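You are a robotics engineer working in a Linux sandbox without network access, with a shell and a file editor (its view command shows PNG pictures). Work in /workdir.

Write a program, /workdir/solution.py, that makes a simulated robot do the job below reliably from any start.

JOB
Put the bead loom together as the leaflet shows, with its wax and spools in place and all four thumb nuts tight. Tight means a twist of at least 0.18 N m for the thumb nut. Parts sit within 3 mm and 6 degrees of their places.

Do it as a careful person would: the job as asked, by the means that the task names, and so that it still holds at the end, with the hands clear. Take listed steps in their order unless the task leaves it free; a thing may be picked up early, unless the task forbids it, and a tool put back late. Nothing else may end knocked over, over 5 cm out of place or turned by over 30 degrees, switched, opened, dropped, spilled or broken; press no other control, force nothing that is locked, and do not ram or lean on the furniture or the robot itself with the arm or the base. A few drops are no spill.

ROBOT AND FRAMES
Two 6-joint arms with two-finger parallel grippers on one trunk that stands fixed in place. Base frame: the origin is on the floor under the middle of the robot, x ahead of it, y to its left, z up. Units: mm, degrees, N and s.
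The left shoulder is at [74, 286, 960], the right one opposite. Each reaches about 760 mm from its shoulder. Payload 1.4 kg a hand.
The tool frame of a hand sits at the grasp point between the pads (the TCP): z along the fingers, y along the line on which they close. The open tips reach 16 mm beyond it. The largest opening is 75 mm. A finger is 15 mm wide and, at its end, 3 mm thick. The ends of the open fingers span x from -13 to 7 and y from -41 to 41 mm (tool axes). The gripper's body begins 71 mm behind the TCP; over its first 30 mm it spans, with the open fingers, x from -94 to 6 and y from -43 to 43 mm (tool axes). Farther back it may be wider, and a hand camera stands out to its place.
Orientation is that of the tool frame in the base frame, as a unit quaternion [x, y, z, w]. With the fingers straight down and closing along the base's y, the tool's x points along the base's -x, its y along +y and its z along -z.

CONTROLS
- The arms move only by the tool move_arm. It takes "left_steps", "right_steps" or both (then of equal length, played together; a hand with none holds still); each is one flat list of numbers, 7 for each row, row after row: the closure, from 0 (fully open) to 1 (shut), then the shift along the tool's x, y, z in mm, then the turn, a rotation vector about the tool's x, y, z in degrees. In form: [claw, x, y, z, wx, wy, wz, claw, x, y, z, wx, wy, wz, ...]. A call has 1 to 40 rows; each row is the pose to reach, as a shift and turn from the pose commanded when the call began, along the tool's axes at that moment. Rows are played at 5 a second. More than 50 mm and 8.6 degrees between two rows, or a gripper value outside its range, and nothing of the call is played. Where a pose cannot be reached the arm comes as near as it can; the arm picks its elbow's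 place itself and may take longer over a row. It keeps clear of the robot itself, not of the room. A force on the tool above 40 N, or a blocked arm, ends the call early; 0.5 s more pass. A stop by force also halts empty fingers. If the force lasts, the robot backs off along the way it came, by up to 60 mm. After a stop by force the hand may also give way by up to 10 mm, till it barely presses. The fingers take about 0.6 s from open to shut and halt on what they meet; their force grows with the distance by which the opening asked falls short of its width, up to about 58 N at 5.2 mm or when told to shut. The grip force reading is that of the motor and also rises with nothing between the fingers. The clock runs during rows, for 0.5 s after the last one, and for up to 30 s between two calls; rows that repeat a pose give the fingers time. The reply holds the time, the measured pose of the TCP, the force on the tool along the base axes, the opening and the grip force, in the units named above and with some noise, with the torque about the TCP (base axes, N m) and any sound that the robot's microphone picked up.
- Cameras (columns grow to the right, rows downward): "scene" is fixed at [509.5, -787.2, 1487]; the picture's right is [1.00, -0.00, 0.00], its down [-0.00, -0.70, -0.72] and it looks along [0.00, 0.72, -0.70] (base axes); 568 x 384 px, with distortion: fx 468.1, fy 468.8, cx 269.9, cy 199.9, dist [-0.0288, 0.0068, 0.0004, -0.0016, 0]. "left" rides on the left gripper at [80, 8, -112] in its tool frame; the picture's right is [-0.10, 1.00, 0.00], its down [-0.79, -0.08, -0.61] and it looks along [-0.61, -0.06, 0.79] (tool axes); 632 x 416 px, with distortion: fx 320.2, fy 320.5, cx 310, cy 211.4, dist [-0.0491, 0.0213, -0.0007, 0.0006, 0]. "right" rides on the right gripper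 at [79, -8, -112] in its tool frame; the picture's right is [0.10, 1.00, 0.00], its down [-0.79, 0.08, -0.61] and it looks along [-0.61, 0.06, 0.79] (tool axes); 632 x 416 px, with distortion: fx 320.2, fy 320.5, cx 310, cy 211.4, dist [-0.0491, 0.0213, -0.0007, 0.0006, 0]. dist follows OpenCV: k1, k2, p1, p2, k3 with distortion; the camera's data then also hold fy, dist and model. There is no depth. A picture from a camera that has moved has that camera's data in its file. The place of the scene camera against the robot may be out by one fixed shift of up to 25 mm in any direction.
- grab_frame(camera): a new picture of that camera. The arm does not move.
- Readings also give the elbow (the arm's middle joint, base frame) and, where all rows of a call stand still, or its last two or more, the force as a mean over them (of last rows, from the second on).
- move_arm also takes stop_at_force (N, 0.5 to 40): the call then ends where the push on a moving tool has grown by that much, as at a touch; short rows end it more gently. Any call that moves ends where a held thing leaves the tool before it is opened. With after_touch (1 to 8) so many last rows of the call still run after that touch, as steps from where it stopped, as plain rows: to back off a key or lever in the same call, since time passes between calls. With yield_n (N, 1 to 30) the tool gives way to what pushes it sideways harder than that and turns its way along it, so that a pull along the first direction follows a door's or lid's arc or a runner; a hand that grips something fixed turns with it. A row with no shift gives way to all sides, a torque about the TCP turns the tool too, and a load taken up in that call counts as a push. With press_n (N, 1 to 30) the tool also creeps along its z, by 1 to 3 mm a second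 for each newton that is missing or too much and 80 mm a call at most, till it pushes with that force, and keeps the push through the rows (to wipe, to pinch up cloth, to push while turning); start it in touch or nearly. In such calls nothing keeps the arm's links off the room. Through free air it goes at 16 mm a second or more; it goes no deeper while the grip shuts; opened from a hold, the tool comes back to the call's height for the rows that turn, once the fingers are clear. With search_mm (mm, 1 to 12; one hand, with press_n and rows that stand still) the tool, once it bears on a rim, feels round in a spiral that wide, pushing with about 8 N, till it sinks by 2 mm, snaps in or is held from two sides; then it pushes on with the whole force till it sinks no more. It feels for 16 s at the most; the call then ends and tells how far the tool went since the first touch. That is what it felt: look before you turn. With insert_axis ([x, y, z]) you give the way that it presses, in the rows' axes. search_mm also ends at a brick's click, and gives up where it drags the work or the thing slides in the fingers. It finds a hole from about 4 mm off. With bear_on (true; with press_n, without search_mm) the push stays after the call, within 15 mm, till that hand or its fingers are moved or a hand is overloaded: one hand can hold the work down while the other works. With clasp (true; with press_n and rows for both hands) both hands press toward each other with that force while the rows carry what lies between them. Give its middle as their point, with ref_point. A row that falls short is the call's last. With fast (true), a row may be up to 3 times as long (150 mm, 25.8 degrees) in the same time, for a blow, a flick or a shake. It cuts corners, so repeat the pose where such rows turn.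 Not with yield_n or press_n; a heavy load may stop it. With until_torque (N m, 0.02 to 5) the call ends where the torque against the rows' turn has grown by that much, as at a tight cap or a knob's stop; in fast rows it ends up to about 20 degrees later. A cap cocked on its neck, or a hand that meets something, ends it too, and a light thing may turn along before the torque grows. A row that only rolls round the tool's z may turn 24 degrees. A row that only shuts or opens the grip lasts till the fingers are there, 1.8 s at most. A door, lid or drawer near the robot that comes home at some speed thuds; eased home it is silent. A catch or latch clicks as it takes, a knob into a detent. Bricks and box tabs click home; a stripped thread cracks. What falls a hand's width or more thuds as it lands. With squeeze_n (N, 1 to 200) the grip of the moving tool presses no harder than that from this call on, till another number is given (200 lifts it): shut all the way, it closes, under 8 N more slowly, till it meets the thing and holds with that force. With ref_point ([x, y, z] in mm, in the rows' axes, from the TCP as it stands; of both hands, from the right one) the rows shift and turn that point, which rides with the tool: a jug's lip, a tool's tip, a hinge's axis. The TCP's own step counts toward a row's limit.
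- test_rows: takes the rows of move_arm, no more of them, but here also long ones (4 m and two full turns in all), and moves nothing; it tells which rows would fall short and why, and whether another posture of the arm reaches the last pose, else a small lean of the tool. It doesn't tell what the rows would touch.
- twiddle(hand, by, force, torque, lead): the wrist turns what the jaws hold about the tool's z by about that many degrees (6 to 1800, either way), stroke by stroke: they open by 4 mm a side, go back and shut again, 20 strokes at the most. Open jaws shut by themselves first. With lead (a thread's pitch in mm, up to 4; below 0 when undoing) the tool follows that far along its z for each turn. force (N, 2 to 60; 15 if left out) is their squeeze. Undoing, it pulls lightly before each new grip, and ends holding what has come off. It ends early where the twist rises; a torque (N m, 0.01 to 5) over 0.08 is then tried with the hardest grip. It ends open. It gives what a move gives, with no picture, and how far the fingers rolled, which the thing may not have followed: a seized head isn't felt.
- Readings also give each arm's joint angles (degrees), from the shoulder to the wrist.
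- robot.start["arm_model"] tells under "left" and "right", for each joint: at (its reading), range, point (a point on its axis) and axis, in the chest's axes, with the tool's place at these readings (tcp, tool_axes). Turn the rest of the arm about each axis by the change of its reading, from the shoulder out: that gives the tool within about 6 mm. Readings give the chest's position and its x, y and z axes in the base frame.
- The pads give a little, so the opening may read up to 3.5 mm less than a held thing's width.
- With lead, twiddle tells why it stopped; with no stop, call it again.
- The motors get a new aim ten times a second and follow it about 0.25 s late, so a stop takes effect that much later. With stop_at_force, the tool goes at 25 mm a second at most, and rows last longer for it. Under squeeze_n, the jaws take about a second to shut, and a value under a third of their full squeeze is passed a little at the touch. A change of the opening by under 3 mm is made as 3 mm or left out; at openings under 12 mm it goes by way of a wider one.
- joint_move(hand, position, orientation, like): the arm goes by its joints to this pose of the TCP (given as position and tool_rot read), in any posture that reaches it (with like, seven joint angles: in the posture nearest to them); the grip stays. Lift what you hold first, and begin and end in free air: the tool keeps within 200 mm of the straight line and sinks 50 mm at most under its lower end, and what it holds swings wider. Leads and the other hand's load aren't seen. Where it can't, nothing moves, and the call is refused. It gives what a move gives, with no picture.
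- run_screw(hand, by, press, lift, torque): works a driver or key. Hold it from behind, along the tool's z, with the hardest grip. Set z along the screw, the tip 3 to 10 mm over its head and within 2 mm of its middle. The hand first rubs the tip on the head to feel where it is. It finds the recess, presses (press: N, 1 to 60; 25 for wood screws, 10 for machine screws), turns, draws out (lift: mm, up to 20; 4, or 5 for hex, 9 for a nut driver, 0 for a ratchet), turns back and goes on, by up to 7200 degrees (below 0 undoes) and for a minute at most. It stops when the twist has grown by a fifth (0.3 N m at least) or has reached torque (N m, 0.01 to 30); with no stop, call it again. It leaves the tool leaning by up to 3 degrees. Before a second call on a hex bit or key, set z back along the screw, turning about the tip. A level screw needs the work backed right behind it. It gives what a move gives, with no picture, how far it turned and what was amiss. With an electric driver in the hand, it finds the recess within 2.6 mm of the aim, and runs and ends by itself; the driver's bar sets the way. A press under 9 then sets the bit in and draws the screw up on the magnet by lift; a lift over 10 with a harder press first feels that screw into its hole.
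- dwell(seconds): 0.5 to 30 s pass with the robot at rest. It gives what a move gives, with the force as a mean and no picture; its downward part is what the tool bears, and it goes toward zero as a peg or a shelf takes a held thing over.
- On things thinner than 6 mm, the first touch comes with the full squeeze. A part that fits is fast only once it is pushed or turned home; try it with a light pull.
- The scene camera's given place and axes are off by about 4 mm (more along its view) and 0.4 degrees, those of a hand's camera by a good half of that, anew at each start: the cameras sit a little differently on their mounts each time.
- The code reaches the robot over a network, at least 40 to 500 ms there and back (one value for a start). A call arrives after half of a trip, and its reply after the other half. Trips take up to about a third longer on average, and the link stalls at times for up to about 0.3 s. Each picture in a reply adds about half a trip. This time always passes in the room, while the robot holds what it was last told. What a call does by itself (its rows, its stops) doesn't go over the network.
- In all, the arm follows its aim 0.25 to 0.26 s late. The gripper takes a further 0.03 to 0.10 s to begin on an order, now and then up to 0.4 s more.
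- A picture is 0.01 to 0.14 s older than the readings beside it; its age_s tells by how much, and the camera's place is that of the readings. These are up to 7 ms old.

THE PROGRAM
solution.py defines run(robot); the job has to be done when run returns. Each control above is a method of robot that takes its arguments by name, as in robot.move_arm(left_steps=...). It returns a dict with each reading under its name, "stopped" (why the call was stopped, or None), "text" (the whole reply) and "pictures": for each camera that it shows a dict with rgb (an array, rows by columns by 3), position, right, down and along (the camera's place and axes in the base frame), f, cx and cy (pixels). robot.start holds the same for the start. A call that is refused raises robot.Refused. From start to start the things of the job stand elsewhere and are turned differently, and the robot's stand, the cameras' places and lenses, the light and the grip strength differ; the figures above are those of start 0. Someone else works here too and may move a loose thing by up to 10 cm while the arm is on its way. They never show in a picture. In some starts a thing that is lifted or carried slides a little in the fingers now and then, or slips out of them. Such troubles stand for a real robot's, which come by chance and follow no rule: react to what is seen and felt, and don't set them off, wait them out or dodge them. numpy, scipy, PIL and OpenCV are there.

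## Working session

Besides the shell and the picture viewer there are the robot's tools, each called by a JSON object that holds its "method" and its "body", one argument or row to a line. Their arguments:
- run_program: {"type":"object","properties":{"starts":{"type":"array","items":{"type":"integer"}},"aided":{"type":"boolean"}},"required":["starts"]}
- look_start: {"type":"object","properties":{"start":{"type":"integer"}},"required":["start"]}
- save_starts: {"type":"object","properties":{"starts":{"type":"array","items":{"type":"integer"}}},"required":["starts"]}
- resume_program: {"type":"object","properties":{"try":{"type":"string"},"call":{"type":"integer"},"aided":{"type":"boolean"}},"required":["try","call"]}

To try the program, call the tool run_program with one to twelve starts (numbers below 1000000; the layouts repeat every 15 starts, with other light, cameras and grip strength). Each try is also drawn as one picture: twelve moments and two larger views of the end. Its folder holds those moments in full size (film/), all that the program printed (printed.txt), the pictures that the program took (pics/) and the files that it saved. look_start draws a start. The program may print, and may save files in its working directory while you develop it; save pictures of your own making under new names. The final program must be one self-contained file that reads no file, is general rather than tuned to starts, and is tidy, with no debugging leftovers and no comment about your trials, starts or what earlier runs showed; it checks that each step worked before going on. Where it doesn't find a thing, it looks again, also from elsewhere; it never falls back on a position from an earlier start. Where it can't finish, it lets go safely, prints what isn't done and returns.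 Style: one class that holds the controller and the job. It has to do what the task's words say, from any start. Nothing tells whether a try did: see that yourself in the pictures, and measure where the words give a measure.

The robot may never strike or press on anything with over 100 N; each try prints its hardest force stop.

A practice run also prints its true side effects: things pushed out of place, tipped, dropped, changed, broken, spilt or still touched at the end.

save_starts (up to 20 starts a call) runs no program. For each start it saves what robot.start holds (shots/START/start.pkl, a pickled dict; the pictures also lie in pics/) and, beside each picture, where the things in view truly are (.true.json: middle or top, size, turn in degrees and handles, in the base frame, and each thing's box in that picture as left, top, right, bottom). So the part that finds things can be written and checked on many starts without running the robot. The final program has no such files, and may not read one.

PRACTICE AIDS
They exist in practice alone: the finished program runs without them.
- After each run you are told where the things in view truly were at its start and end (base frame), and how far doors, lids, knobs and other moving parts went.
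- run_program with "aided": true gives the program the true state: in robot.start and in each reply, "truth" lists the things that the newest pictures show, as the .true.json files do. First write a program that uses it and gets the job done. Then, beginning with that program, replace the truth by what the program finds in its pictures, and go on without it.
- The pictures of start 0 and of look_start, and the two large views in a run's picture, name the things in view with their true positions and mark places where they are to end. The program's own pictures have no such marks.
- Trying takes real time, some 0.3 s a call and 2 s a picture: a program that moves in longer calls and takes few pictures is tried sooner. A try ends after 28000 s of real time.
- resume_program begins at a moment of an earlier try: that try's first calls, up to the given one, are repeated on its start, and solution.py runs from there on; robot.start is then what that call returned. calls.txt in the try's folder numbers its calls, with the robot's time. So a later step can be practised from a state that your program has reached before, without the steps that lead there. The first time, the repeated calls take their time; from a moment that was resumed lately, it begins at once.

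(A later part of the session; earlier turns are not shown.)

```bash
cd /workdir && ls && wc -l src/*.py dev/*.py && cat src/10_geometry.py src/20_shapes.py
```

```text
__pycache__
dev
pics
runs
shots
solution.py
src
start0
v
   189 src/10_geometry.py
   241 src/20_shapes.py
   143 src/30_matching.py
   232 src/40_filter.py
   177 src/50_planning.py
    84 src/60_motion.py
    35 dev/a1.py
    77 dev/base.py
    38 dev/c1.py
    13 dev/d1.py
    41 dev/e1.py
    34 dev/e2.py
    41 dev/e3.py
     8 dev/e4.py
    11 dev/e5.py
    13 dev/g1.py
    46 dev/g2.py
    50 dev/geo.py
    20 dev/h1.py
    33 dev/kin.py
     7 dev/lay.py
    45 dev/lib.py
    10 dev/mont.py
    27 dev/p1.py
    67 dev/probe.py
    15 dev/t1.py
    41 dev/t2.py
   122 dev/vis.py
    24 dev/wrap.py
  1884 total
"""Assembles the bead loom: wax, spools, sides, rollers, comb bars and thumb nuts, in the leaflet's order.

Every picture is matched against edge models of the parts. One Kalman filter takes from these
matches both the places of the parts and the errors of the arms' readings, so the hands can be
steered in the frame of the table. Units are mm, degrees, N and N m; poses are 4 x 4 matrices.
"""
from types import SimpleNamespace as Record

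import cv2
import numpy as np
from scipy.spatial.transform import Rotation

X, Y, Z = np.eye(3)
HANDS = ("left", "right")
TABLE = 740.0
FULL_OPENING = 75.0

# The loom, in the frame of its bed (origin in the middle of the underside).
BED_TOP, STUD_TOP, STUD_X, STUD_Y, PEG_X, PEG_TOP, RING_TOP = 18.0, 88.0, 80.0, 50.0, 49.0, 39.0, 22.0
SIDE_HEIGHT, NOTCH_X, NOTCH_FLOOR, AXLE_RADIUS = 46.0, 118.0, 25.3, 5.0
COMB_HEIGHT, NUT_HEIGHT = 11.3, 16.6
REST_AXLE_HEIGHT, REST_AXLE_X = 22.6, 30.0
LEAFLET_SLOPE = 63.0
RESTING_HEIGHT = {"roller": 13.0}

# A finger in the tool frame, by level: z, x of its back edge, thickness. Its front edge is straight.
FINGER = np.array([[16.0, -10.0, 3.0], [-4.0, -24.0, 7.5], [-20.0, -38.0, 13.5],
                   [-42.0, -62.0, 23.5], [-58.0, -94.0, 31.0], [-72.0, -94.0, 31.0]])
FINGER_FRONT = 6.5


# ---------------------------------------------------------------------------------------- poses

def unit(v):
    return v / np.linalg.norm(v, axis=-1, keepdims=True)


def pose(rotation, position):
    rotation, position = np.asarray(rotation, float), np.asarray(position, float)
    out = np.zeros(np.broadcast_shapes(rotation.shape[:-2], position.shape[:-1]) + (4, 4))
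    out[..., :3, :3], out[..., :3, 3], out[..., 3, 3] = rotation, position, 1.0
    return out


def shift(vector):
    return pose(np.eye(3), vector)


def turn(axis, degrees):
    vector = np.asarray(axis, float) * np.asarray(degrees, float)[..., None]
    return twist(np.concatenate([np.zeros_like(vector), vector], axis=-1))


def twist(values):
    """The pose for a shift and a rotation vector."""
    values = np.asarray(values, float)
    rotation = Rotation.from_rotvec(values[..., 3:].reshape(-1, 3), degrees=True).as_matrix()
    return pose(rotation.reshape(values.shape[:-1] + (3, 3)), values[..., :3])


def untwist(poses):
    vector = Rotation.from_matrix(poses[..., :3, :3].reshape(-1, 3, 3)).as_rotvec(degrees=True)
    return np.concatenate([poses[..., :3, 3], vector.reshape(poses.shape[:-2] + (3,))], axis=-1)


def inverse(poses):
    back = np.swapaxes(poses[..., :3, :3], -1, -2)
    return pose(back, -(back @ poses[..., :3, 3:])[..., 0])


def carry(poses, points):
    """The points (n x 3, or one) of a frame, in the frame that holds its pose."""
    points = np.asarray(points, float)
    if points.ndim == 1:
        return poses[..., :3, :3] @ points + poses[..., :3, 3]
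    return points @ np.swapaxes(poses[..., :3, :3], -1, -2) + poses[..., None, :3, 3]


def standing(x, y, yaw, z=TABLE):
    return shift([x, y, z]) @ turn(Z, yaw)


def heading(poses):
    return np.degrees(np.arctan2(poses[..., 1, 0], poses[..., 0, 0]))


def tilt(poses):
    """The angle between a frame's z and the vertical, whichever way up it is."""
    return np.degrees(np.arccos(np.minimum(np.abs(poses[..., 2, 2]), 1.0)))


def wrap(degrees, period=360.0):
    return (degrees + period / 2) % period - period / 2


def blend(start, goal, step, turn_step=6.0):
    """Poses along the straight way from start to goal, the goal included."""
    way = untwist(inverse(start) @ goal)
    count = max(1, int(np.ceil(max(np.linalg.norm(way[:3]) / step, np.linalg.norm(way[3:]) / turn_step))))
    return start @ twist(np.arange(1, count + 1)[:, None] / count * way)


def pointing(yaw, lean=0.0, roll=0.0):
    """The tool with its fingers down and forward by lean, facing yaw, rolled about the fingers."""
    return turn(Z, yaw) @ turn(Y, 180.0 - np.asarray(lean, float)) @ turn(Z, roll)


# ----------------------------------------------------------------------------------------- arms

def read_arm(start, hand):
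    """The chain of an arm: a swivel, three parallel pitch joints, a wrist yaw and a roll."""
    model = start["arm_model"][hand]
    chest = pose(np.transpose(start["chest axes"]), start["chest position"])
    live = [i for i, (low, high) in enumerate(model["range"]) if low < high]
    axes = Rotation.from_matrix(np.transpose(model["tool_axes"])).as_matrix()
    arm = Record(at=np.array(model["at"])[live], limits=np.array(model["range"])[live],
                 points=carry(chest, np.array(model["point"])[live]), tool=chest @ pose(axes, model["tcp"]),
                 axes=unit(np.array(model["axis"])[live] @ chest[:3, :3].T))
    arm.base = arm.points[0]
    wrist = arm.points[5] + arm.axes[5] * ((arm.points[4] - arm.points[5]) @ arm.axes[5])
    arm.wrist = carry(inverse(arm.tool), wrist)
    arm.outward = np.cross(arm.axes[1], Z)
    arm.plane = [complex((p - arm.base) @ arm.outward, (p - arm.base)[2]) for p in (*arm.points[1:4], wrist)]
    return arm


def forward(arm, joints):
    """The tool's pose, and each joint's point and axis, for joint angles (... x 6)."""
    chain, points, axes = shift(np.zeros(joints.shape[:-1] + (3,))), [], []
    for i, (point, axis) in enumerate(zip(arm.points, arm.axes)):
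        points.append(carry(chain, point))
        axes.append(chain[..., :3, :3] @ axis)
        chain = chain @ shift(point) @ turn(axis, joints[..., i] - arm.at[i]) @ shift(-point)
    return chain @ arm.tool, np.stack(points, axis=-2), np.stack(axes, axis=-2)


def joints_for(arm, tools):
    """The joint angles for tool poses, and how many degrees they keep from their nearest limit."""
    def angle(first, second, axis):
        return np.degrees(np.arctan2((np.cross(first, second) * axis).sum(-1), (first * second).sum(-1)))

    def wrist_angles(frames, outward):
        normal, along = np.cross(Z, outward), frames[..., :3, 2]
        hinge = unit(np.cross(normal, along))
        pitch = (hinge * outward).sum(-1) + 1j * hinge[..., 2]
        return hinge, pitch, angle(normal, along, hinge), angle(hinge, frames[..., :3, 0], along)

    shoulder, elbow, knuckle, wrist = arm.plane
    offset = carry(tools, arm.wrist) - arm.base
    outward = unit(offset * [1, 1, 0])
    hinge, pitch_0, yaw_0, roll_0 = wrist_angles(arm.tool, arm.outward)
    _, pitch, yaw, roll = wrist_angles(tools, outward)
    span = (offset * outward).sum(-1) + 1j * offset[..., 2] + (knuckle - wrist) * pitch / pitch_0 - shoulder
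    upper, fore = abs(elbow - shoulder), abs(knuckle - elbow)
    cosine = (np.abs(span) ** 2 - upper ** 2 - fore ** 2) / (2 * upper * fore)
    bend = np.arccos(np.clip(cosine, -1, 1))
    lift = -np.angle(span / (upper + fore * np.exp(-1j * bend)) / (elbow - shoulder), deg=True)
    fold = np.degrees(bend) + np.angle((knuckle - elbow) / (elbow - shoulder), deg=True)
    change = np.stack([angle(arm.outward, outward, arm.axes[0]), lift, fold,
                       -np.angle(pitch / pitch_0, deg=True) - lift - fold,
                       (yaw - yaw_0) * np.sign(hinge @ arm.axes[4]),
                       (roll - roll_0) * np.sign(arm.tool[:3, 2] @ arm.axes[5])], axis=-1)
    middle = arm.limits.mean(axis=1)
    joints = middle + wrap(arm.at + change - middle)
    slack = np.minimum(joints - arm.limits[:, 0], arm.limits[:, 1] - joints).min(axis=-1)
    stretch = np.where(cosine < 1, np.degrees(bend), -np.degrees(np.arccosh(np.maximum(cosine, 1))))
    return joints, np.minimum(slack, (stretch - 10.0) / 2)


# An arm's errors: joint offsets, sag under gravity, play, its base, a remainder that changes as
# it moves, and its camera's mount. These are their usual values and their spreads.
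OFFSET, SAG, PLAY, BASE, REMAINDER, MOUNT = (slice(6 * i, 6 * i + 6) for i in range(6))
ARM_ERRORS = np.r_[np.zeros(6), 0, .06, .04, .15, .1, .1, 0, .2, .2, .2, .15, .1, np.zeros(18)]
ARM_SPREAD = np.r_[1, 1.5, 1.5, 3, 2, 2, 0, .08, .08, .15, .15, .15, 0, .15, .15, .15, .15, .15,
                   12, 12, 12, 1.2, 1.2, 1.2, .5, .5, .5, .15, .15, .15, 2, 2, 3, .25, .25, .25]


def true_tool(arm, errors, read):
    """Where the tool truly is when it reads as given."""
    joints, _ = joints_for(arm, read)
    nominal, points, axes = forward(arm, joints)
    hand = carry(nominal, [-43.0, 0.0, -130.0])
    load = np.zeros(joints.shape)
    for centre, mass, carried_by in ((hand, 1.2, 6), (points[..., 3, :], 0.8, 3), (points[..., 2, :], 1.2, 2)):
        lever = (np.cross(centre[..., None, :] - points, -Z) * axes).sum(-1) / 100
        load[..., :carried_by] += mass * lever[..., :carried_by]
    bent = joints + errors[..., OFFSET] + errors[..., SAG] * load + errors[..., PLAY] * np.tanh(5 * load)
    base = shift(arm.base) @ twist(errors[..., BASE]) @ shift(-arm.base)
    return base @ forward(arm, bent)[0] @ inverse(nominal) @ read @ twist(errors[..., REMAINDER])


# --------------------------------------------------------------------------------------- shapes

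def shape(colours, body, boxes=(), rods=(), lines=(), circles=(), lean=0.0):
    """A part's model: solid boxes (low, high) and rods (end, end, radius), and the edges to look for.

    The body (half length, half width, bottom, top) gives the points that have to show the part's
    colours, and round it pairs of points of which at least one must not.
    """
    def arrays(items):
        return [[np.array(value, float) for value in item] for item in items]

    def outline(grow, z):
        if model.round:
            return ring(z * Z, Z, length + grow, 14)[0]
        x, y = length + grow, width + grow
        points = [[u, sign * y, z] for sign in (-1, 1) for u in np.linspace(-x, x, 8)]
        points += [[sign * x, v, z] for sign in (-1, 1) for v in np.linspace(-y, y, 5)[1:-1]]
        return carry(turn(X, lean), points)

    length, width, bottom, top = body
    model = Record(colours=colours, body=body, round=length == width, lines=arrays(lines), circles=arrays(circles),
                   boxes=[(np.minimum(a, b), np.maximum(a, b)) for a, b in arrays(boxes)], rods=arrays(rods))
    margin = 2.0 + width / 25
    model.inside = np.vstack([outline(-margin, top - 1), outline(-margin, bottom + 1)[::2], outline(-0.6 * width, top)[::2]])
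    model.around = np.stack([outline(margin, bottom), outline(margin, top)])
    model.hulls = [box_corners(low, high) for low, high in model.boxes]
    model.hulls += [np.vstack([ring(end, unit(b - a), radius, 16)[0] for end in (a, b)]) for a, b, radius in model.rods]
    model.hulls = model.hulls or [outline(0, top)]
    model.corners = np.vstack(model.hulls)
    return model


def box_corners(low, high):
    return np.array([[x, y, z] for x in (low[0], high[0]) for y in (low[1], high[1]) for z in (low[2], high[2])], float)


def box_edges(low, high):
    corners = box_corners(low, high)
    return [(corners[i], corners[i + bit]) for i in range(8) for bit in (1, 2, 4) if not i & bit]


def ring(centre, axis, radius, count):
    """Points round a circle, and its direction at each."""
    first = unit(np.cross(axis, X if abs(axis[0]) < 0.7 else Y))
    angles = np.arange(count)[:, None] * 2 * np.pi / count
    spokes = np.cos(angles) * first + np.sin(angles) * np.cross(axis, first)
    return centre + radius * spokes, np.cross(axis, spokes)


def build_shapes():
    """The models of all parts. Long parts lie along their x; all but the roller have z = 0 below."""
    both = (-1, 1)
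    posts = [([i * STUD_X, j * STUD_Y], STUD_TOP - 0.8, 2.9) for i in both for j in both]
    posts += [([i * PEG_X, 0], PEG_TOP - 0.6, 2.9) for i in both]
    slab = ([-150, -70, 0], [150, 70, BED_TOP - 1.5])
    bed = shape("brown", (150, 70, 0, BED_TOP), [slab],
                [([*at, BED_TOP], [*at, top], radius) for at, top, radius in posts], box_edges(*slab),
                [([*at, top], Z, radius) for at, top, radius in posts] + [(RING_TOP * Z, Z, r) for r in (17.8, 19.8)])

    inner, outer, top, half = NOTCH_X - 5.7, NOTCH_X + 5.7, SIDE_HEIGHT, 9.15
    profile = [(138, 0), (138, top - 3), (135, top), (outer + 2, top), (outer, top - 3), (outer, NOTCH_FLOOR),
               (inner, NOTCH_FLOOR), (inner, top - 3), (inner - 1.5, top)]
    profile += [(-x, z) for x, z in reversed(profile)]
    side = shape("pale", (138, half, 0, top),
                 [([-138, -half, 0], [138, half, NOTCH_FLOOR]), ([-inner, -half, 0], [inner, half, top - 2]),
                  ([1.5 - inner, -half, 0], [inner - 1.5, half, top])]
                 + [([i * outer, -half, 0], [i * 138, half, top - 3]) for i in both],
                 lines=[([x, j * half, z], [u, j * half, w]) for j in both
                        for (x, z), (u, w) in zip(profile, profile[1:] + profile[:1])]
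                 + [([x, -half, z], [x, half, z]) for x, z in profile],
                 circles=[([i * STUD_X, 0, top], Z, 3.3) for i in both])

    bar = ([-62, -11, 0], [62, 11, COMB_HEIGHT])
    comb = shape("brown", (62, 11, 0, COMB_HEIGHT), [bar],
                 [([-30, 0, COMB_HEIGHT + 3], [30, 0, COMB_HEIGHT + 3], 3.4)], box_edges(*bar),
                 [([i * STUD_Y, 0, COMB_HEIGHT], Z, 3.6) for i in both])
    roller = shape("pale", (39.4, 11, -5, 5),
                   rods=[(-39.4 * X, 39.4 * X, 13.0)] + [(i * 39.4 * X, i * 62.5 * X, AXLE_RADIUS) for i in both]
                   + [(i * 62.5 * X, i * 71.4 * X, 10.8) for i in both],
                   circles=[(i * x * X, X, r) for i in both for x, r in ((39.4, 13.0), (62.5, 10.8), (71.4, 10.8))])
    board = ([-85, -62, 0], [85, 62, 6.4])
    rest = shape("pale", (85, 62, 0, 6.4),
                 [board] + [([i * 46, j * REST_AXLE_X + k * 6, 6], [i * 54, j * REST_AXLE_X + k * 12, 26])
                            for i in both for j in both for k in both], lines=box_edges(*board))
    nut = shape("yellow white", (13, 13, 6.4, 16.3), rods=[(6.4 * Z, 16.3 * Z, 12.7), (0 * Z, 6.4 * Z, 7.2)],
                circles=[(16.3 * Z, Z, 12.7), (6.4 * Z, Z, 12.7), (16.3 * Z, Z, 3.1)])
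    wax = shape("yellow", (16, 16, 0, 19), rods=[(0 * Z, 18.5 * Z, 15.8)],
                circles=[(0 * Z, Z, 15.8), (18.5 * Z, Z, 15.8), (19.6 * Z, Z, 14.5)])
    spool = shape("red pale", (13.5, 13.5, 0, 39.3),
                  rods=[(0 * Z, 3 * Z, 13.5), (3 * Z, 36.3 * Z, 13.0), (36.3 * Z, 39.3 * Z, 13.5)],
                  circles=[(z * Z, Z, r) for z, r in ((0, 13.5), (3, 13), (36.3, 13.5), (39.3, 13.5), (39.3, 3.4))])
    sheet = carry(turn(X, LEAFLET_SLOPE), [[-210, 0, 0], [210, 0, 0], [210, 297, 0], [-210, 297, 0]])
    leaflet = shape("white", (210, 148.5, 0, 0), lines=zip(sheet, np.roll(sheet, 1, axis=0)), lean=LEAFLET_SLOPE)
    for points in (leaflet.inside, leaflet.around, leaflet.corners, *leaflet.hulls):
        points += sheet.mean(axis=0)
    return dict(bed=bed, leaflet=leaflet, rest=rest, side=side, comb=comb, roller=roller, spool=spool, wax=wax, nut=nut)


def finger_shape(opening):
    """The outline of the fingers as the hand's own camera sees it."""
    outline = np.array([[6, 20.95, -42], [6, 11.46, -20], [3.92, 8.26, -4], [5.88, 3.32, 16], [5.88, 0.4, 16],
                        [-6.02, 0.4, 16], [-24.13, 0.88, -4], [-38.63, 2.01, -20]]) + opening / 2 * Y
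    both = [outline * [1, sign, 1] for sign in (-1, 1)]
    return Record(colours="", lines=[edge for line in both for edge in zip(line, line[1:])],
                  boxes=[], rods=[], circles=[], corners=np.vstack(both))


SHAPES = build_shapes()


def edge_points(model, eye, spacing):
    """Points on a model's edges and outlines as seen from eye, and the edge's direction at each."""
    lines, points, directions = list(model.lines), [], []
    for a, b, radius in model.rods:
        axis = unit(b - a)
        across = eye - a - axis * ((eye - a) @ axis)
        near = min(radius / np.linalg.norm(across), 1.0)
        for sign in (-1, 1):
            rim = radius * (near * unit(across) + sign * np.sqrt(1 - near ** 2) * np.cross(axis, unit(across)))
            lines.append((a + rim, b + rim))
    for a, b in lines:
        count = max(1, int(np.linalg.norm(b - a) / spacing))
        points.append(a + (np.arange(count)[:, None] + 0.5) / count * (b - a))
        directions.append(np.tile(unit(b - a), (count, 1)))
    for centre, axis, radius in model.circles:
        on_ring, along = ring(centre, axis, radius, max(10, int(6.3 * radius / spacing)))
        points.append(on_ring)
        directions.append(along)
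    return np.vstack(points), np.vstack(directions)


def hides(model, eye, points, skin=0.25):
    """For each point, whether the model's solids stand between it and the eye."""
    rays = points - eye
    rays[np.abs(rays) < 1e-9] = 1e-9
    hidden = np.zeros(len(points), bool)
    for low, high in model.boxes:
        first, second = (low + skin - eye) / rays, (high - skin - eye) / rays
        enter, leave = np.minimum(first, second).max(axis=1), np.maximum(first, second).min(axis=1)
        hidden |= (enter < leave) & (enter < 1) & (leave > 0)
    for a, b, radius in model.rods:
        axis, start = unit(b - a), eye - a
        along, height = rays @ axis, start @ axis
        across, off = rays - along[:, None] * axis, start - height * axis
        square, mixed = (across ** 2).sum(axis=1), across @ off
        root = np.sqrt(np.maximum(mixed ** 2 - square * (off @ off - (radius - skin) ** 2), 0))
        first, second = (skin - height) / along, (np.linalg.norm(b - a) - skin - height) / along
        enter = np.maximum((-mixed - root) / square, np.minimum(first, second))
        leave = np.minimum((-mixed + root) / square, np.maximum(first, second))
        hidden |= (enter < leave) & (enter < 1) & (leave > 0)
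    return hidden


def hand_hulls(opening):
    """Convex pieces of the gripper in the tool frame."""
    hulls = [box_corners([-94, -45, -101], [6, 45, -71]), box_corners([-94, -opening / 2, -72], [6, opening / 2, -58])]
    for sign in (-1, 1):
        levels = [[[x, sign * (opening / 2 + y), z] for x in (back, FINGER_FRONT) for y in (0, thickness)]
                  for z, back, thickness in FINGER]
        hulls += [np.array(lower + upper) for lower, upper in zip(levels, levels[1:])]
    return hulls


# ------------------------------------------------------------------------------------- pictures

def read_picture(picture):
    axes = Rotation.from_matrix(np.transpose([picture["right"], picture["down"], picture["along"]])).as_matrix()
    rgb = np.asarray(picture["rgb"])
    return Record(rgb=rgb, image=cv2.GaussianBlur(rgb.astype(np.float32), (0, 0), 0.5),
                  size=np.array(rgb.shape[1::-1]), given=pose(axes, picture["position"]),
                  focal=np.array([picture["f"], picture.get("fy", picture["f"])]),
                  centre=np.array([picture["cx"], picture["cy"]]),
                  distortion=np.array(picture.get("dist", np.zeros(5)), float), blocked=np.zeros(rgb.shape[:2], bool))


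def project(view, points):
    """Pixels for points in the camera's frame; what lies behind the camera lands far outside."""
    k1, k2, p1, p2, _ = view.distortion
    depth = np.maximum(points[..., 2], 1.0)
    x, y = points[..., 0] / depth, points[..., 1] / depth
    square = np.minimum(x * x + y * y, 2.0)
    radial = 1 + square * (k1 + square * k2)
    bend_x, bend_y = np.clip(x, -2, 2), np.clip(y, -2, 2)
    pixels = np.stack([x * radial + 2 * p1 * bend_x * bend_y + p2 * (square + 2 * bend_x ** 2),
                       y * radial + 2 * p2 * bend_x * bend_y + p1 * (square + 2 * bend_y ** 2)], axis=-1)
    return np.clip(pixels * view.focal + view.centre, -9999, 9999)


def in_sight(view, pixels, border=3):
    inside = ((pixels > border) & (pixels < view.size - 1 - border)).all(axis=-1)
    columns, rows = np.moveaxis(np.where(inside[..., None], np.round(pixels), 0).astype(int), -1, 0)
    return inside & ~view.blocked[rows, columns]


def silhouette(view, hulls):
    """The pixels that convex solids, given in the camera's frame, cover."""
    mask = np.zeros(view.blocked.shape, np.uint8)
    for hull in hulls:
        ahead = hull[hull[:, 2] > 15]
        if len(ahead) >= 3:
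            outline = cv2.convexHull(np.round(project(view, ahead) * 8).astype(np.int32))
            cv2.fillConvexPoly(mask, outline, 1, shift=3)
    return mask


def visible_edges(view, model, placed, solids, pitch=3.0):
    """The model's edge points that the view shows, their pixels and normals; poses are in the camera's frame."""
    eye = inverse(placed)[:3, 3]
    points, directions = edge_points(model, eye, pitch * np.linalg.norm(eye) / view.focal[0])
    seen = carry(placed, points)
    pixels = project(view, seen)
    along = project(view, carry(placed, points + 0.2 * directions)) - pixels
    length = np.linalg.norm(along, axis=1)
    keep = np.flatnonzero((seen[:, 2] > 20) & in_sight(view, pixels) & (length * seen[:, 2] > 0.05 * view.focal[0]))
    for other, at in solids:
        if len(keep):
            back = inverse(at)
            keep = keep[~hides(other, back[:3, 3], carry(back, seen[keep]))]
    along = along[keep] / length[keep, None]
    return points[keep], pixels[keep], np.c_[along[:, 1], -along[:, 0]]


def find_steps(view, pixels, normals, reach):
    """For each pixel, the strongest colour steps along its normal: their offsets and strengths (0 to 1)."""
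    offsets = np.arange(-reach - 1, reach + 1.01, 0.5)
    line = pixels[:, None] + offsets[:, None] * normals[:, None]
    aside = np.c_[-normals[:, 1], normals[:, 0]][:, None]
    before, middle, after = (cv2.remap(view.image, (line + side * aside).astype(np.float32), None, cv2.INTER_LINEAR,
                                       borderMode=cv2.BORDER_REPLICATE) for side in (-1, 0, 1))
    profile = (before + middle + after) / 3
    slope = np.linalg.norm(profile[:, 2:] - profile[:, :-2], axis=2)
    askew = np.linalg.norm(after - before, axis=2)[:, 2:-2] / 2
    left, peak, right = slope[:, :-2], slope[:, 1:-1], slope[:, 2:]
    fine = np.clip(0.25 * (left - right) / np.minimum(left - 2 * peak + right, -1e-6), -0.3, 0.3)
    strength = np.maximum((peak - askew) / (profile[:, 2:-2].mean(axis=2) + 25) - 0.025, 0)
    strength *= (peak >= left) & (peak > right)
    best = np.argsort(-strength, axis=1)[:, :6]
    strength = np.take_along_axis(strength, best, axis=1)
    return np.take_along_axis(offsets[2:-2] + fine, best, axis=1), strength / (strength + 0.1)
```

```bash
cd /workdir && cat src/30_matching.py src/40_filter.py
```

```text
def colour_logs(view):
    """For each pixel: how warm, how green and how bright it is, as logarithms."""
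    logs = np.log(view.image + 8)
    return logs[..., 0] - logs[..., 2], logs[..., 1] - (logs[..., 0] + logs[..., 2]) / 2, logs.mean(axis=2)


def rays_to_height(view, camera, pixels, height):
    """Where the rays through the pixels meet a level plane."""
    matrix = np.array([[view.focal[0], 0, view.centre[0]], [0, view.focal[1], view.centre[1]], [0, 0, 1]])
    flat = cv2.undistortPoints(np.asarray(pixels, float).reshape(-1, 1, 2), matrix, view.distortion).reshape(-1, 2)
    rays = np.c_[flat, np.ones(len(flat))] @ camera[:3, :3].T
    return camera[:3, 3] + rays * ((height - camera[2, 3]) / np.minimum(rays[:, 2], -1e-3))[:, None]


def table_tint(view, camera):
    """The colour of the table top, which is the coolest large surface in front of the robot."""
    ground = np.array([[x, y, TABLE] for x in range(200, 700, 8) for y in range(-400, 400, 8)])
    pixels = project(view, carry(inverse(camera), ground))
    columns, rows = np.round(pixels[in_sight(view, pixels)]).astype(int).T
    colours = np.stack(colour_logs(view), axis=-1)[rows, columns]
    colours = colours[colours[:, 2] > np.median(colours[:, 2]) - 0.6]
    return np.median(colours[np.abs(colours[:, 0] - np.percentile(colours[:, 0], 15)) < 0.07], axis=0)


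def sort_colours(view, tint):
    """Gives the view a map (0 to 1) for each colour that matters, judged against the table's."""
    def ramp(values, zero, one):
        return np.clip((values - zero) / (one - zero), 0, 1).astype(np.float32)

    warm, green, bright = (logs - usual for logs, usual in zip(colour_logs(view), tint))
    hue, coloured = green / np.maximum(warm, 0.3), ramp(warm, 0.38, 0.52)
    glare, dimmest = ramp(view.image[..., 0], 238, 250), view.image.min(axis=2)
    white = np.maximum(ramp(np.log(dimmest + 8) - tint[2], 0.1, 0.22) * ramp(warm, 0.08, 0.14), ramp(dimmest, 232, 244))
    view.colours = dict(
        table=ramp(np.abs(warm + 0.03), 0.22, 0.14) * ramp(np.abs(green), 0.07, 0.04) * ramp(bright, -1.3, -1.0) * (1 - glare),
        red=coloured * ramp(hue, -0.1, -0.2), brown=coloured * ramp(hue, -0.22, -0.14) * ramp(hue, 0.04, 0.015),
        pale=np.maximum(coloured * ramp(hue, 0.24, 0.18), glare * ramp(warm, 0.25, 0.35)) * ramp(hue, 0.01, 0.04),
        yellow=coloured * ramp(hue, 0.1, 0.16), white=white * ramp(green, 0.08, 0.04))


def own_colour(view, model):
    return np.minimum(sum(view.colours[name] for name in model.colours.split()), 1.0)


def colour_fit(view, model, placed):
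    """For poses in the camera's frame: the shares of the part that are in sight and show its colour,
    and the shares round it that are in sight, show another colour and show the table."""
    def look_up(points, *maps):
        pixels = project(view, carry(placed, points))
        seen = in_sight(view, pixels, 1)
        columns, rows = np.moveaxis(np.where(seen[..., None], np.round(pixels), 0).astype(int), -1, 0)
        return np.stack([seen] + [seen * values[rows, columns] for values in maps])

    own, table = own_colour(view, model), view.colours["table"]
    inside = look_up(model.inside, own, table).mean(axis=-1)
    around = np.maximum(*(look_up(points, 1 - own, table) for points in model.around)).mean(axis=-1)
    score = 1.3 * inside[1] - 0.3 * inside[0] - 0.7 * inside[2] + 1.5 * around[1] + 0.5 * around[2] - around[0]
    return Record(score=score / 2, seen=np.minimum(inside[0], around[0]), own=inside[1] / (inside[0] + 1e-6),
                  bare=inside[2] / (inside[0] + 1e-6), other=around[1] / (around[0] + 1e-6),
                  table=around[2] / (around[0] + 1e-6))


def colour_search(view, model, placed, spread):
    """The change of a pose, within its spread (6 x 6), that fits the part's colours best."""
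    draws = np.random.default_rng(0)
    values, vectors = np.linalg.eigh(spread)
    scale = vectors * np.sqrt(np.maximum(values, 0))
    middle, scatter = np.zeros(6), 1.5 * np.eye(6)
    for count in (1200, 400, 300, 300, 300):
        samples = middle + draws.standard_normal((count, 6)) @ scatter.T
        score = colour_fit(view, model, placed @ twist(samples @ scale.T)).score - 0.004 * (samples ** 2).sum(axis=1)
        best = samples[np.argsort(-score)[:16]]
        middle = best[:6].mean(axis=0)
        scatter = np.linalg.cholesky(np.cov(best.T) + 0.15 * scatter @ scatter.T)
    return scale @ middle


def pixel_change(view, placed, points):
    """How the points' pixels (n x 2) follow a change of the pose (n x 2 x 6)."""
    pixels = project(view, carry(placed @ twist(0.01 * np.eye(7, 6, -1)), points))
    return np.moveaxis(pixels[1:] - pixels[0], 0, -1) / 0.01


def match(view, model, placed, spread, others):
    """Fits a model to the picture, starting from a pose in the camera's frame and its spread (6 x 6).

    Others are the solids that may hide it: (model, pose, whether it goes along with a correction).
    Returns the pose, the share of edges found, and the curvature and slope of the fit.
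    """
    change = pixel_change(view, placed, model.corners)[in_sight(view, project(view, carry(placed, model.corners)), 0)]
    doubt = np.sqrt(np.einsum("nai,ij,naj->", change, spread, change) / (2 * len(change))) if len(change) else 5.0
    by_colour = doubt > 4 and model.colours and view.by_colour
    offset = colour_search(view, model, placed, spread) if by_colour else np.zeros(6)
    stiffness = np.linalg.inv(spread)
    for blur in np.geomspace(np.clip(doubt, 1.5, 3.0 if by_colour else 5.0), 1.0, 3):
        guess = placed @ twist(offset)
        solids = [(other, guess @ inverse(placed) @ at if along else at) for other, at, along in others]
        points, pixels, normals = visible_edges(view, model, guess, [(model, guess)] + solids)
        if len(points) < 10:
            return None
        rates = np.einsum("na,nai->ni", normals, pixel_change(view, guess, points))
        steps, strengths = find_steps(view, pixels, normals, np.ceil(2.5 * blur))
        worth, step = 1.2 / np.sqrt(len(points)), np.zeros(6)
        for width in np.geomspace(blur, 0.6 * blur, 5):
            weights = strengths * np.exp(-0.5 * ((steps - (rates @ step)[:, None]) / width) ** 2)
            weights /= weights.sum(axis=1, keepdims=True) + 0.15
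            curvature = worth * rates.T @ (rates * weights.sum(axis=1)[:, None]) / 0.5 ** 2
            slope = worth * rates.T @ (weights * steps).sum(axis=1) / 0.5 ** 2
            step = np.linalg.solve(curvature + stiffness, slope - stiffness @ offset)
        offset = untwist(twist(offset) @ twist(step))
    return Record(pose=placed @ twist(offset), support=weights.sum(axis=1).mean(), count=len(points),
                  curvature=curvature, slope=slope - curvature @ step)


def likely_places(view, camera, kind, taken):
    """Poses on the table where the picture's colours, outside the taken pixels, suggest such a part."""
    model = SHAPES[kind]
    _, width, _, top = model.body
    middle = model.inside.mean(axis=0)
    rows, columns = 2 * np.array(np.nonzero(((own_colour(view, model) > 0.6) & ~taken & ~view.blocked)[::2, ::2]))
    if not len(rows):
        return []
    places = rays_to_height(view, camera, np.c_[columns, rows], TABLE + RESTING_HEIGHT.get(kind, 0.0) + middle[2])
    bare = cv2.erode(view.colours["table"], np.ones((3, 3))) > 0.8
    to_table = cv2.distanceTransform((~bare).astype(np.uint8), cv2.DIST_L2, 3)[rows, columns]
    to_table *= np.linalg.norm(places - camera[:3, 3], axis=1) / view.focal[0]
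    places = places[(places[:, 0] > 60) & (np.linalg.norm(places[:, :2], axis=1) < 1100) & (to_table < 2 * width + top)]
    places = places[np.unique(np.round(places[:, :2] / (2.5 + width / 6)), axis=0, return_index=True)[1]]
    if not len(places):
        return []
    yaws = np.zeros(1) if model.round else np.arange(-180, 0, 5.0 if kind == "side" else 10.0)
    places = places[::1 + len(places) * len(yaws) // 60000]
    poses = (shift(places)[:, None] @ turn(Z, yaws) @ shift(-middle)).reshape(-1, 4, 4)
    scores = np.concatenate([colour_fit(view, model, inverse(camera) @ some).score
                             for some in np.array_split(poses, 1 + len(poses) // 4000)])
    found = []
    while len(found) < 7 and scores.max() > 0.3:
        found.append(poses[np.argmax(scores)])
        offsets = carry(inverse(found[-1]), carry(poses, middle)) - middle
        scores[(np.abs(offsets[:, :2]) < np.array(model.body[:2]) + 10).all(axis=1)] = 0
    return found


# --------------------------------------------------------------------------------------- filter

COUNTS = dict(bed=1, leaflet=1, rest=1, side=2, comb=2, roller=2, spool=2, wax=1, nut=4)
SLOTS = dict(left=slice(0, 36), right=slice(36, 72), scene=slice(72, 78))


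def on_table(millimetres, degrees):
    """The spread of a part that stands level."""
    return np.array([millimetres, millimetres, 0.15, 0.05, 0.05, degrees])


def new_world(start):
    """All that is believed: the arms' and cameras' errors, then six numbers for each part's pose."""
    spread = np.r_[ARM_SPREAD, ARM_SPREAD, 15, 15, 15, 0.4, 0.4, 0.4, np.zeros(6 * sum(COUNTS.values()))]
    world = Record(arms={hand: read_arm(start, hand) for hand in HANDS}, parts=[], read={}, opening={}, tints={},
                   unmounted=list(HANDS),
                   mean=np.r_[ARM_ERRORS, ARM_ERRORS, np.zeros(len(spread) - 72)], cov=np.diag(spread ** 2))
    note_readings(world, start)
    world.mounts = {hand: inverse(world.read[hand]) @ read_picture(start["pictures"][hand]).given for hand in HANDS}
    world.mounts["scene"] = read_picture(start["pictures"]["scene"]).given
    for kind, count in COUNTS.items():
        for _ in range(count):
            first = 78 + 6 * len(world.parts)
            world.parts.append(Record(kind=kind, model=SHAPES[kind], slot=slice(first, first + 6), parent=None,
                                      base=np.eye(4), known=False, seen=False, fit=None, misses=0))
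    return world


def note_readings(world, reply):
    """Takes in the arms' readings; the farther an arm has moved, the less its remainder tells."""
    for hand in HANDS:
        read = pose(Rotation.from_quat(reply[hand + "_tool_rot"]).as_matrix(), reply[hand + "_position"])
        way = untwist(inverse(world.read.get(hand, read)) @ read)
        kept = np.exp(-np.linalg.norm(way[:3]) / 250 - np.linalg.norm(way[3:]) / 50)
        slot = np.arange(len(world.mean))[SLOTS[hand]][REMAINDER]
        world.mean[slot] *= kept
        world.cov[slot] *= kept
        world.cov[:, slot] *= kept
        world.cov[slot, slot] += (1 - kept ** 2) * ARM_SPREAD[REMAINDER] ** 2
        world.read[hand], world.opening[hand] = read, reply[hand + "_grip_width"]


def where(world, thing, state=None):
    """The true pose of a part or of a hand's tool, as believed or for given states."""
    state = world.mean if state is None else state
    if thing is None:
        return np.eye(4)
    if isinstance(thing, str):
        return true_tool(world.arms[thing], state[..., SLOTS[thing]], world.read[thing])
    return where(world, thing.parent, state) @ thing.base @ twist(state[..., thing.slot])


def camera_pose(world, camera, state=None):
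    errors = (world.mean if state is None else state)[..., SLOTS[camera]]
    if camera == "scene":
        return world.mounts[camera] @ twist(errors)
    return where(world, camera, state) @ world.mounts[camera] @ twist(errors[..., MOUNT])


def linearised(function, state):
    """A pose that depends on the state, and how it changes in its own axes (6 x n)."""
    poses = function(state + 0.001 * np.eye(len(state) + 1, len(state), -1))
    return poses[0], untwist(inverse(poses[0]) @ poses[1:]).T / 0.001


def set_part(world, part, parent, base, spread):
    """Believes anew that a part has this pose in its parent's frame."""
    part.parent, part.base, part.known, part.misses = parent, base, True, 0
    world.mean[part.slot] = world.cov[part.slot] = world.cov[:, part.slot] = 0
    loosen(world, part, spread)


def loosen(world, part, spread):
    world.cov[part.slot, part.slot] += np.diag(np.square(spread))


def hand_over(world, part, parent):
    """From now on the part moves with another parent; what is known of its pose is kept."""
    base, rates = linearised(lambda state: inverse(where(world, parent, state)) @ where(world, part, state), world.mean)
    world.cov[part.slot] = rates @ world.cov
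    world.cov[:, part.slot] = world.cov @ rates.T
    part.parent, part.base, world.mean[part.slot] = parent, base, 0


def absorb(world, relative, fit, limit=np.inf):
    """Updates the belief by a match, unless it surprises by more than the limit; tells whether it did."""
    state = world.mean
    for _ in range(3):
        predicted, rates = linearised(relative, state)
        miss = untwist(inverse(fit.pose) @ predicted) + rates @ (world.mean - state)
        spread = rates @ world.cov @ rates.T
        softened = np.linalg.inv(np.eye(6) + fit.curvature @ spread)
        pull = softened @ (fit.slope - fit.curvature @ miss)
        state = world.mean + world.cov @ rates.T @ pull
    if pull @ spread @ pull > limit:
        return False
    world.mean = state
    world.cov = world.cov - world.cov @ rates.T @ softened @ fit.curvature @ rates @ world.cov
    world.cov = (world.cov + world.cov.T) / 2
    return True


def fit_fingers(world, view, hand):
    """Finds how the camera sits on its mount from where it sees its own fingers."""
    def relative(state):
        return inverse(world.mounts[hand] @ twist(state[..., SLOTS[hand]][..., MOUNT]))

    placed, rates = linearised(relative, world.mean)
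    bare = Record(**{**vars(view), "blocked": np.zeros_like(view.blocked)})
    fit = match(bare, finger_shape(world.opening[hand]), placed, rates @ world.cov @ rates.T, [])
    return bool(fit and fit.support > 0.45 and absorb(world, relative, fit))


def prepare(world, picture, camera):
    """A picture with its colours sorted and the hands masked out."""
    view = read_picture(picture)
    view.camera, view.by_colour = camera, True
    back = inverse(camera_pose(world, camera))
    for hand in HANDS:
        hulls = [carry(back @ where(world, hand), hull) for hull in hand_hulls(world.opening[hand])]
        view.blocked |= cv2.dilate(silhouette(view, hulls), np.ones((5, 5), np.uint8)) > 0
    if camera not in world.tints:
        world.tints[camera] = table_tint(view, inverse(back))
    sort_colours(view, world.tints[camera])
    return view


def match_part(world, view, part, leeway):
    """Matches a part where it is believed to be, give or take the leeway."""
    def relative(state):
        return inverse(camera_pose(world, view.camera, state)) @ where(world, part, state)

    def box(model, at):
        pixels = project(view, carry(at, model.corners))
        return pixels.min(axis=0) - 15, pixels.max(axis=0) + 15

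    placed, rates = linearised(relative, world.mean)
    back, (low, high), others = inverse(camera_pose(world, view.camera)), box(part.model, placed), []
    for other in world.parts:
        if other.known and other is not part:
            at = back @ where(world, other)
            first, last = box(other.model, at)
            if (first < high).all() and (last > low).all():
                others.append((other.model, at, part.parent not in HANDS and other.parent not in HANDS))
    view.by_colour = part.kind != "roller" or part.parent is None
    return relative, match(view, part.model, placed, rates @ world.cov @ rates.T + np.diag(np.square(leeway)), others)


def follow_parts(world, view):
    """Matches all known parts that the view should show, the largest first."""
    def area(part):
        hulls = [carry(inverse(camera_pose(world, view.camera)) @ where(world, part), hull) for hull in part.model.hulls]
        return np.count_nonzero(silhouette(view, hulls) & ~view.blocked) if part.known else 0

    for size, part in sorted(((area(part), part) for part in world.parts), key=lambda item: -item[0]):
        part.seen, part.fit = False, None
        if size < 60:
            continue
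        leeway = np.full(6, 1.0) if part.parent in HANDS else on_table(0.8, 0.5)
        relative, part.fit = match_part(world, view, part, leeway)
        if not part.fit:
            continue
        colours = colour_fit(view, part.model, part.fit.pose)
        if part.fit.support > 0.3 and colours.bare < 0.3:
            if not absorb(world, relative, part.fit, limit=16):
                loosen(world, part, 2 * leeway)
                absorb(world, relative, part.fit)
            part.seen, part.misses = True, 0
        elif colours.seen > 0.5 and (colours.bare > 0.3 or part.fit.support < 0.2):
            part.misses += 1


def candidates(world, view, kind, taken):
    """Where the view shows a part of this kind standing on the table, outside the taken pixels."""
    model, found = SHAPES[kind], []
    view.by_colour = True
    for place in likely_places(view, camera_pose(world, view.camera), kind, taken):
        placed, rates = linearised(lambda state: inverse(camera_pose(world, view.camera, state)) @ place, world.mean)
        spread = rates @ world.cov @ rates.T + np.diag(on_table(3 + model.body[0] / 12, 5.0) ** 2)
        back = inverse(camera_pose(world, view.camera))
        fit = match(view, model, placed, spread, [(p.model, back @ where(world, p), False) for p in world.parts if p.seen])
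        if fit:
            colours = colour_fit(view, model, fit.pose)
            whole = colours.seen > (0.55 if kind in ("bed", "leaflet") else 0.85)
            TRACE(view, kind, place, fit, colours)
            apart = colours.other > 0.55 if kind == "leaflet" else colours.other > 0.7 and colours.table > 0.35
            if whole and apart and fit.support > 0.5 and colours.own > 0.5 and colours.bare < 0.15:
                found.append(Record(kind=kind, place=place, fit=fit, quality=fit.support + colours.score))
    return found


def discover(world, view, kinds):
    """Looks for parts that aren't known yet, or aren't where they were believed to be."""
    def taken():
        back = inverse(camera_pose(world, view.camera))
        hulls = [carry(back @ where(world, part), hull) for part in world.parts if part.seen for hull in part.model.hulls]
        return cv2.dilate(silhouette(view, hulls), np.ones((3, 3), np.uint8)) > 0

    def owner(find):
        free = [p for p in world.parts if p.kind == find.kind and not p.seen and p.parent not in HANDS]
        away = {id(p): np.linalg.norm(where(world, p)[:2, 3] - find.place[:2, 3]) for p in free if p.known}
        close = [p for p in free if p.known and away[id(p)] < 20 + p.model.body[1]]
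        missed = [p for p in free if p.known and p.misses and away[id(p)] < 150]
        return min(close or missed or [p for p in free if not p.known], key=lambda p: away.get(id(p), 0), default=None)

    for group in (["bed"], ["leaflet"], ["rest"], ["side"], ["comb", "roller"], ["spool", "wax", "nut"]):
        if not any(p.kind in group and p.kind in kinds and not p.seen for p in world.parts):
            continue
        finds = [find for kind in group if kind in kinds or kind != "roller" for find in candidates(world, view, kind, taken())]
        for find in sorted(finds, key=lambda find: -find.quality):
            covered = silhouette(view, [carry(find.fit.pose, hull) for hull in SHAPES[find.kind].hulls]) > 0
            part = owner(find)
            if part is None or taken()[covered].mean() > 0.4:
                continue
            if part.known and abs(wrap(heading(find.place) - heading(where(world, part)))) > 90 and find.kind != "leaflet":
                flip = turn(Z, 180.0)
                find.place, find.fit = find.place @ flip, turned_fit(find.fit, flip)
            set_part(world, part, None, find.place, on_table(40.0, 0.1 if part.model.round else 15.0))
            absorb(world, lambda state: inverse(camera_pose(world, view.camera, state)) @ where(world, part, state), find.fit)
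            part.seen, part.fit = True, find.fit


def turned_fit(fit, rotation):
    """The same match for a symmetric part that is taken to stand the other way round."""
    axes = np.kron(np.eye(2), rotation[:3, :3])
    return Record(**{**vars(fit), "pose": fit.pose @ rotation, "curvature": axes.T @ fit.curvature @ axes, "slope": axes.T @ fit.slope})


def TRACE(*a):
    pass
```

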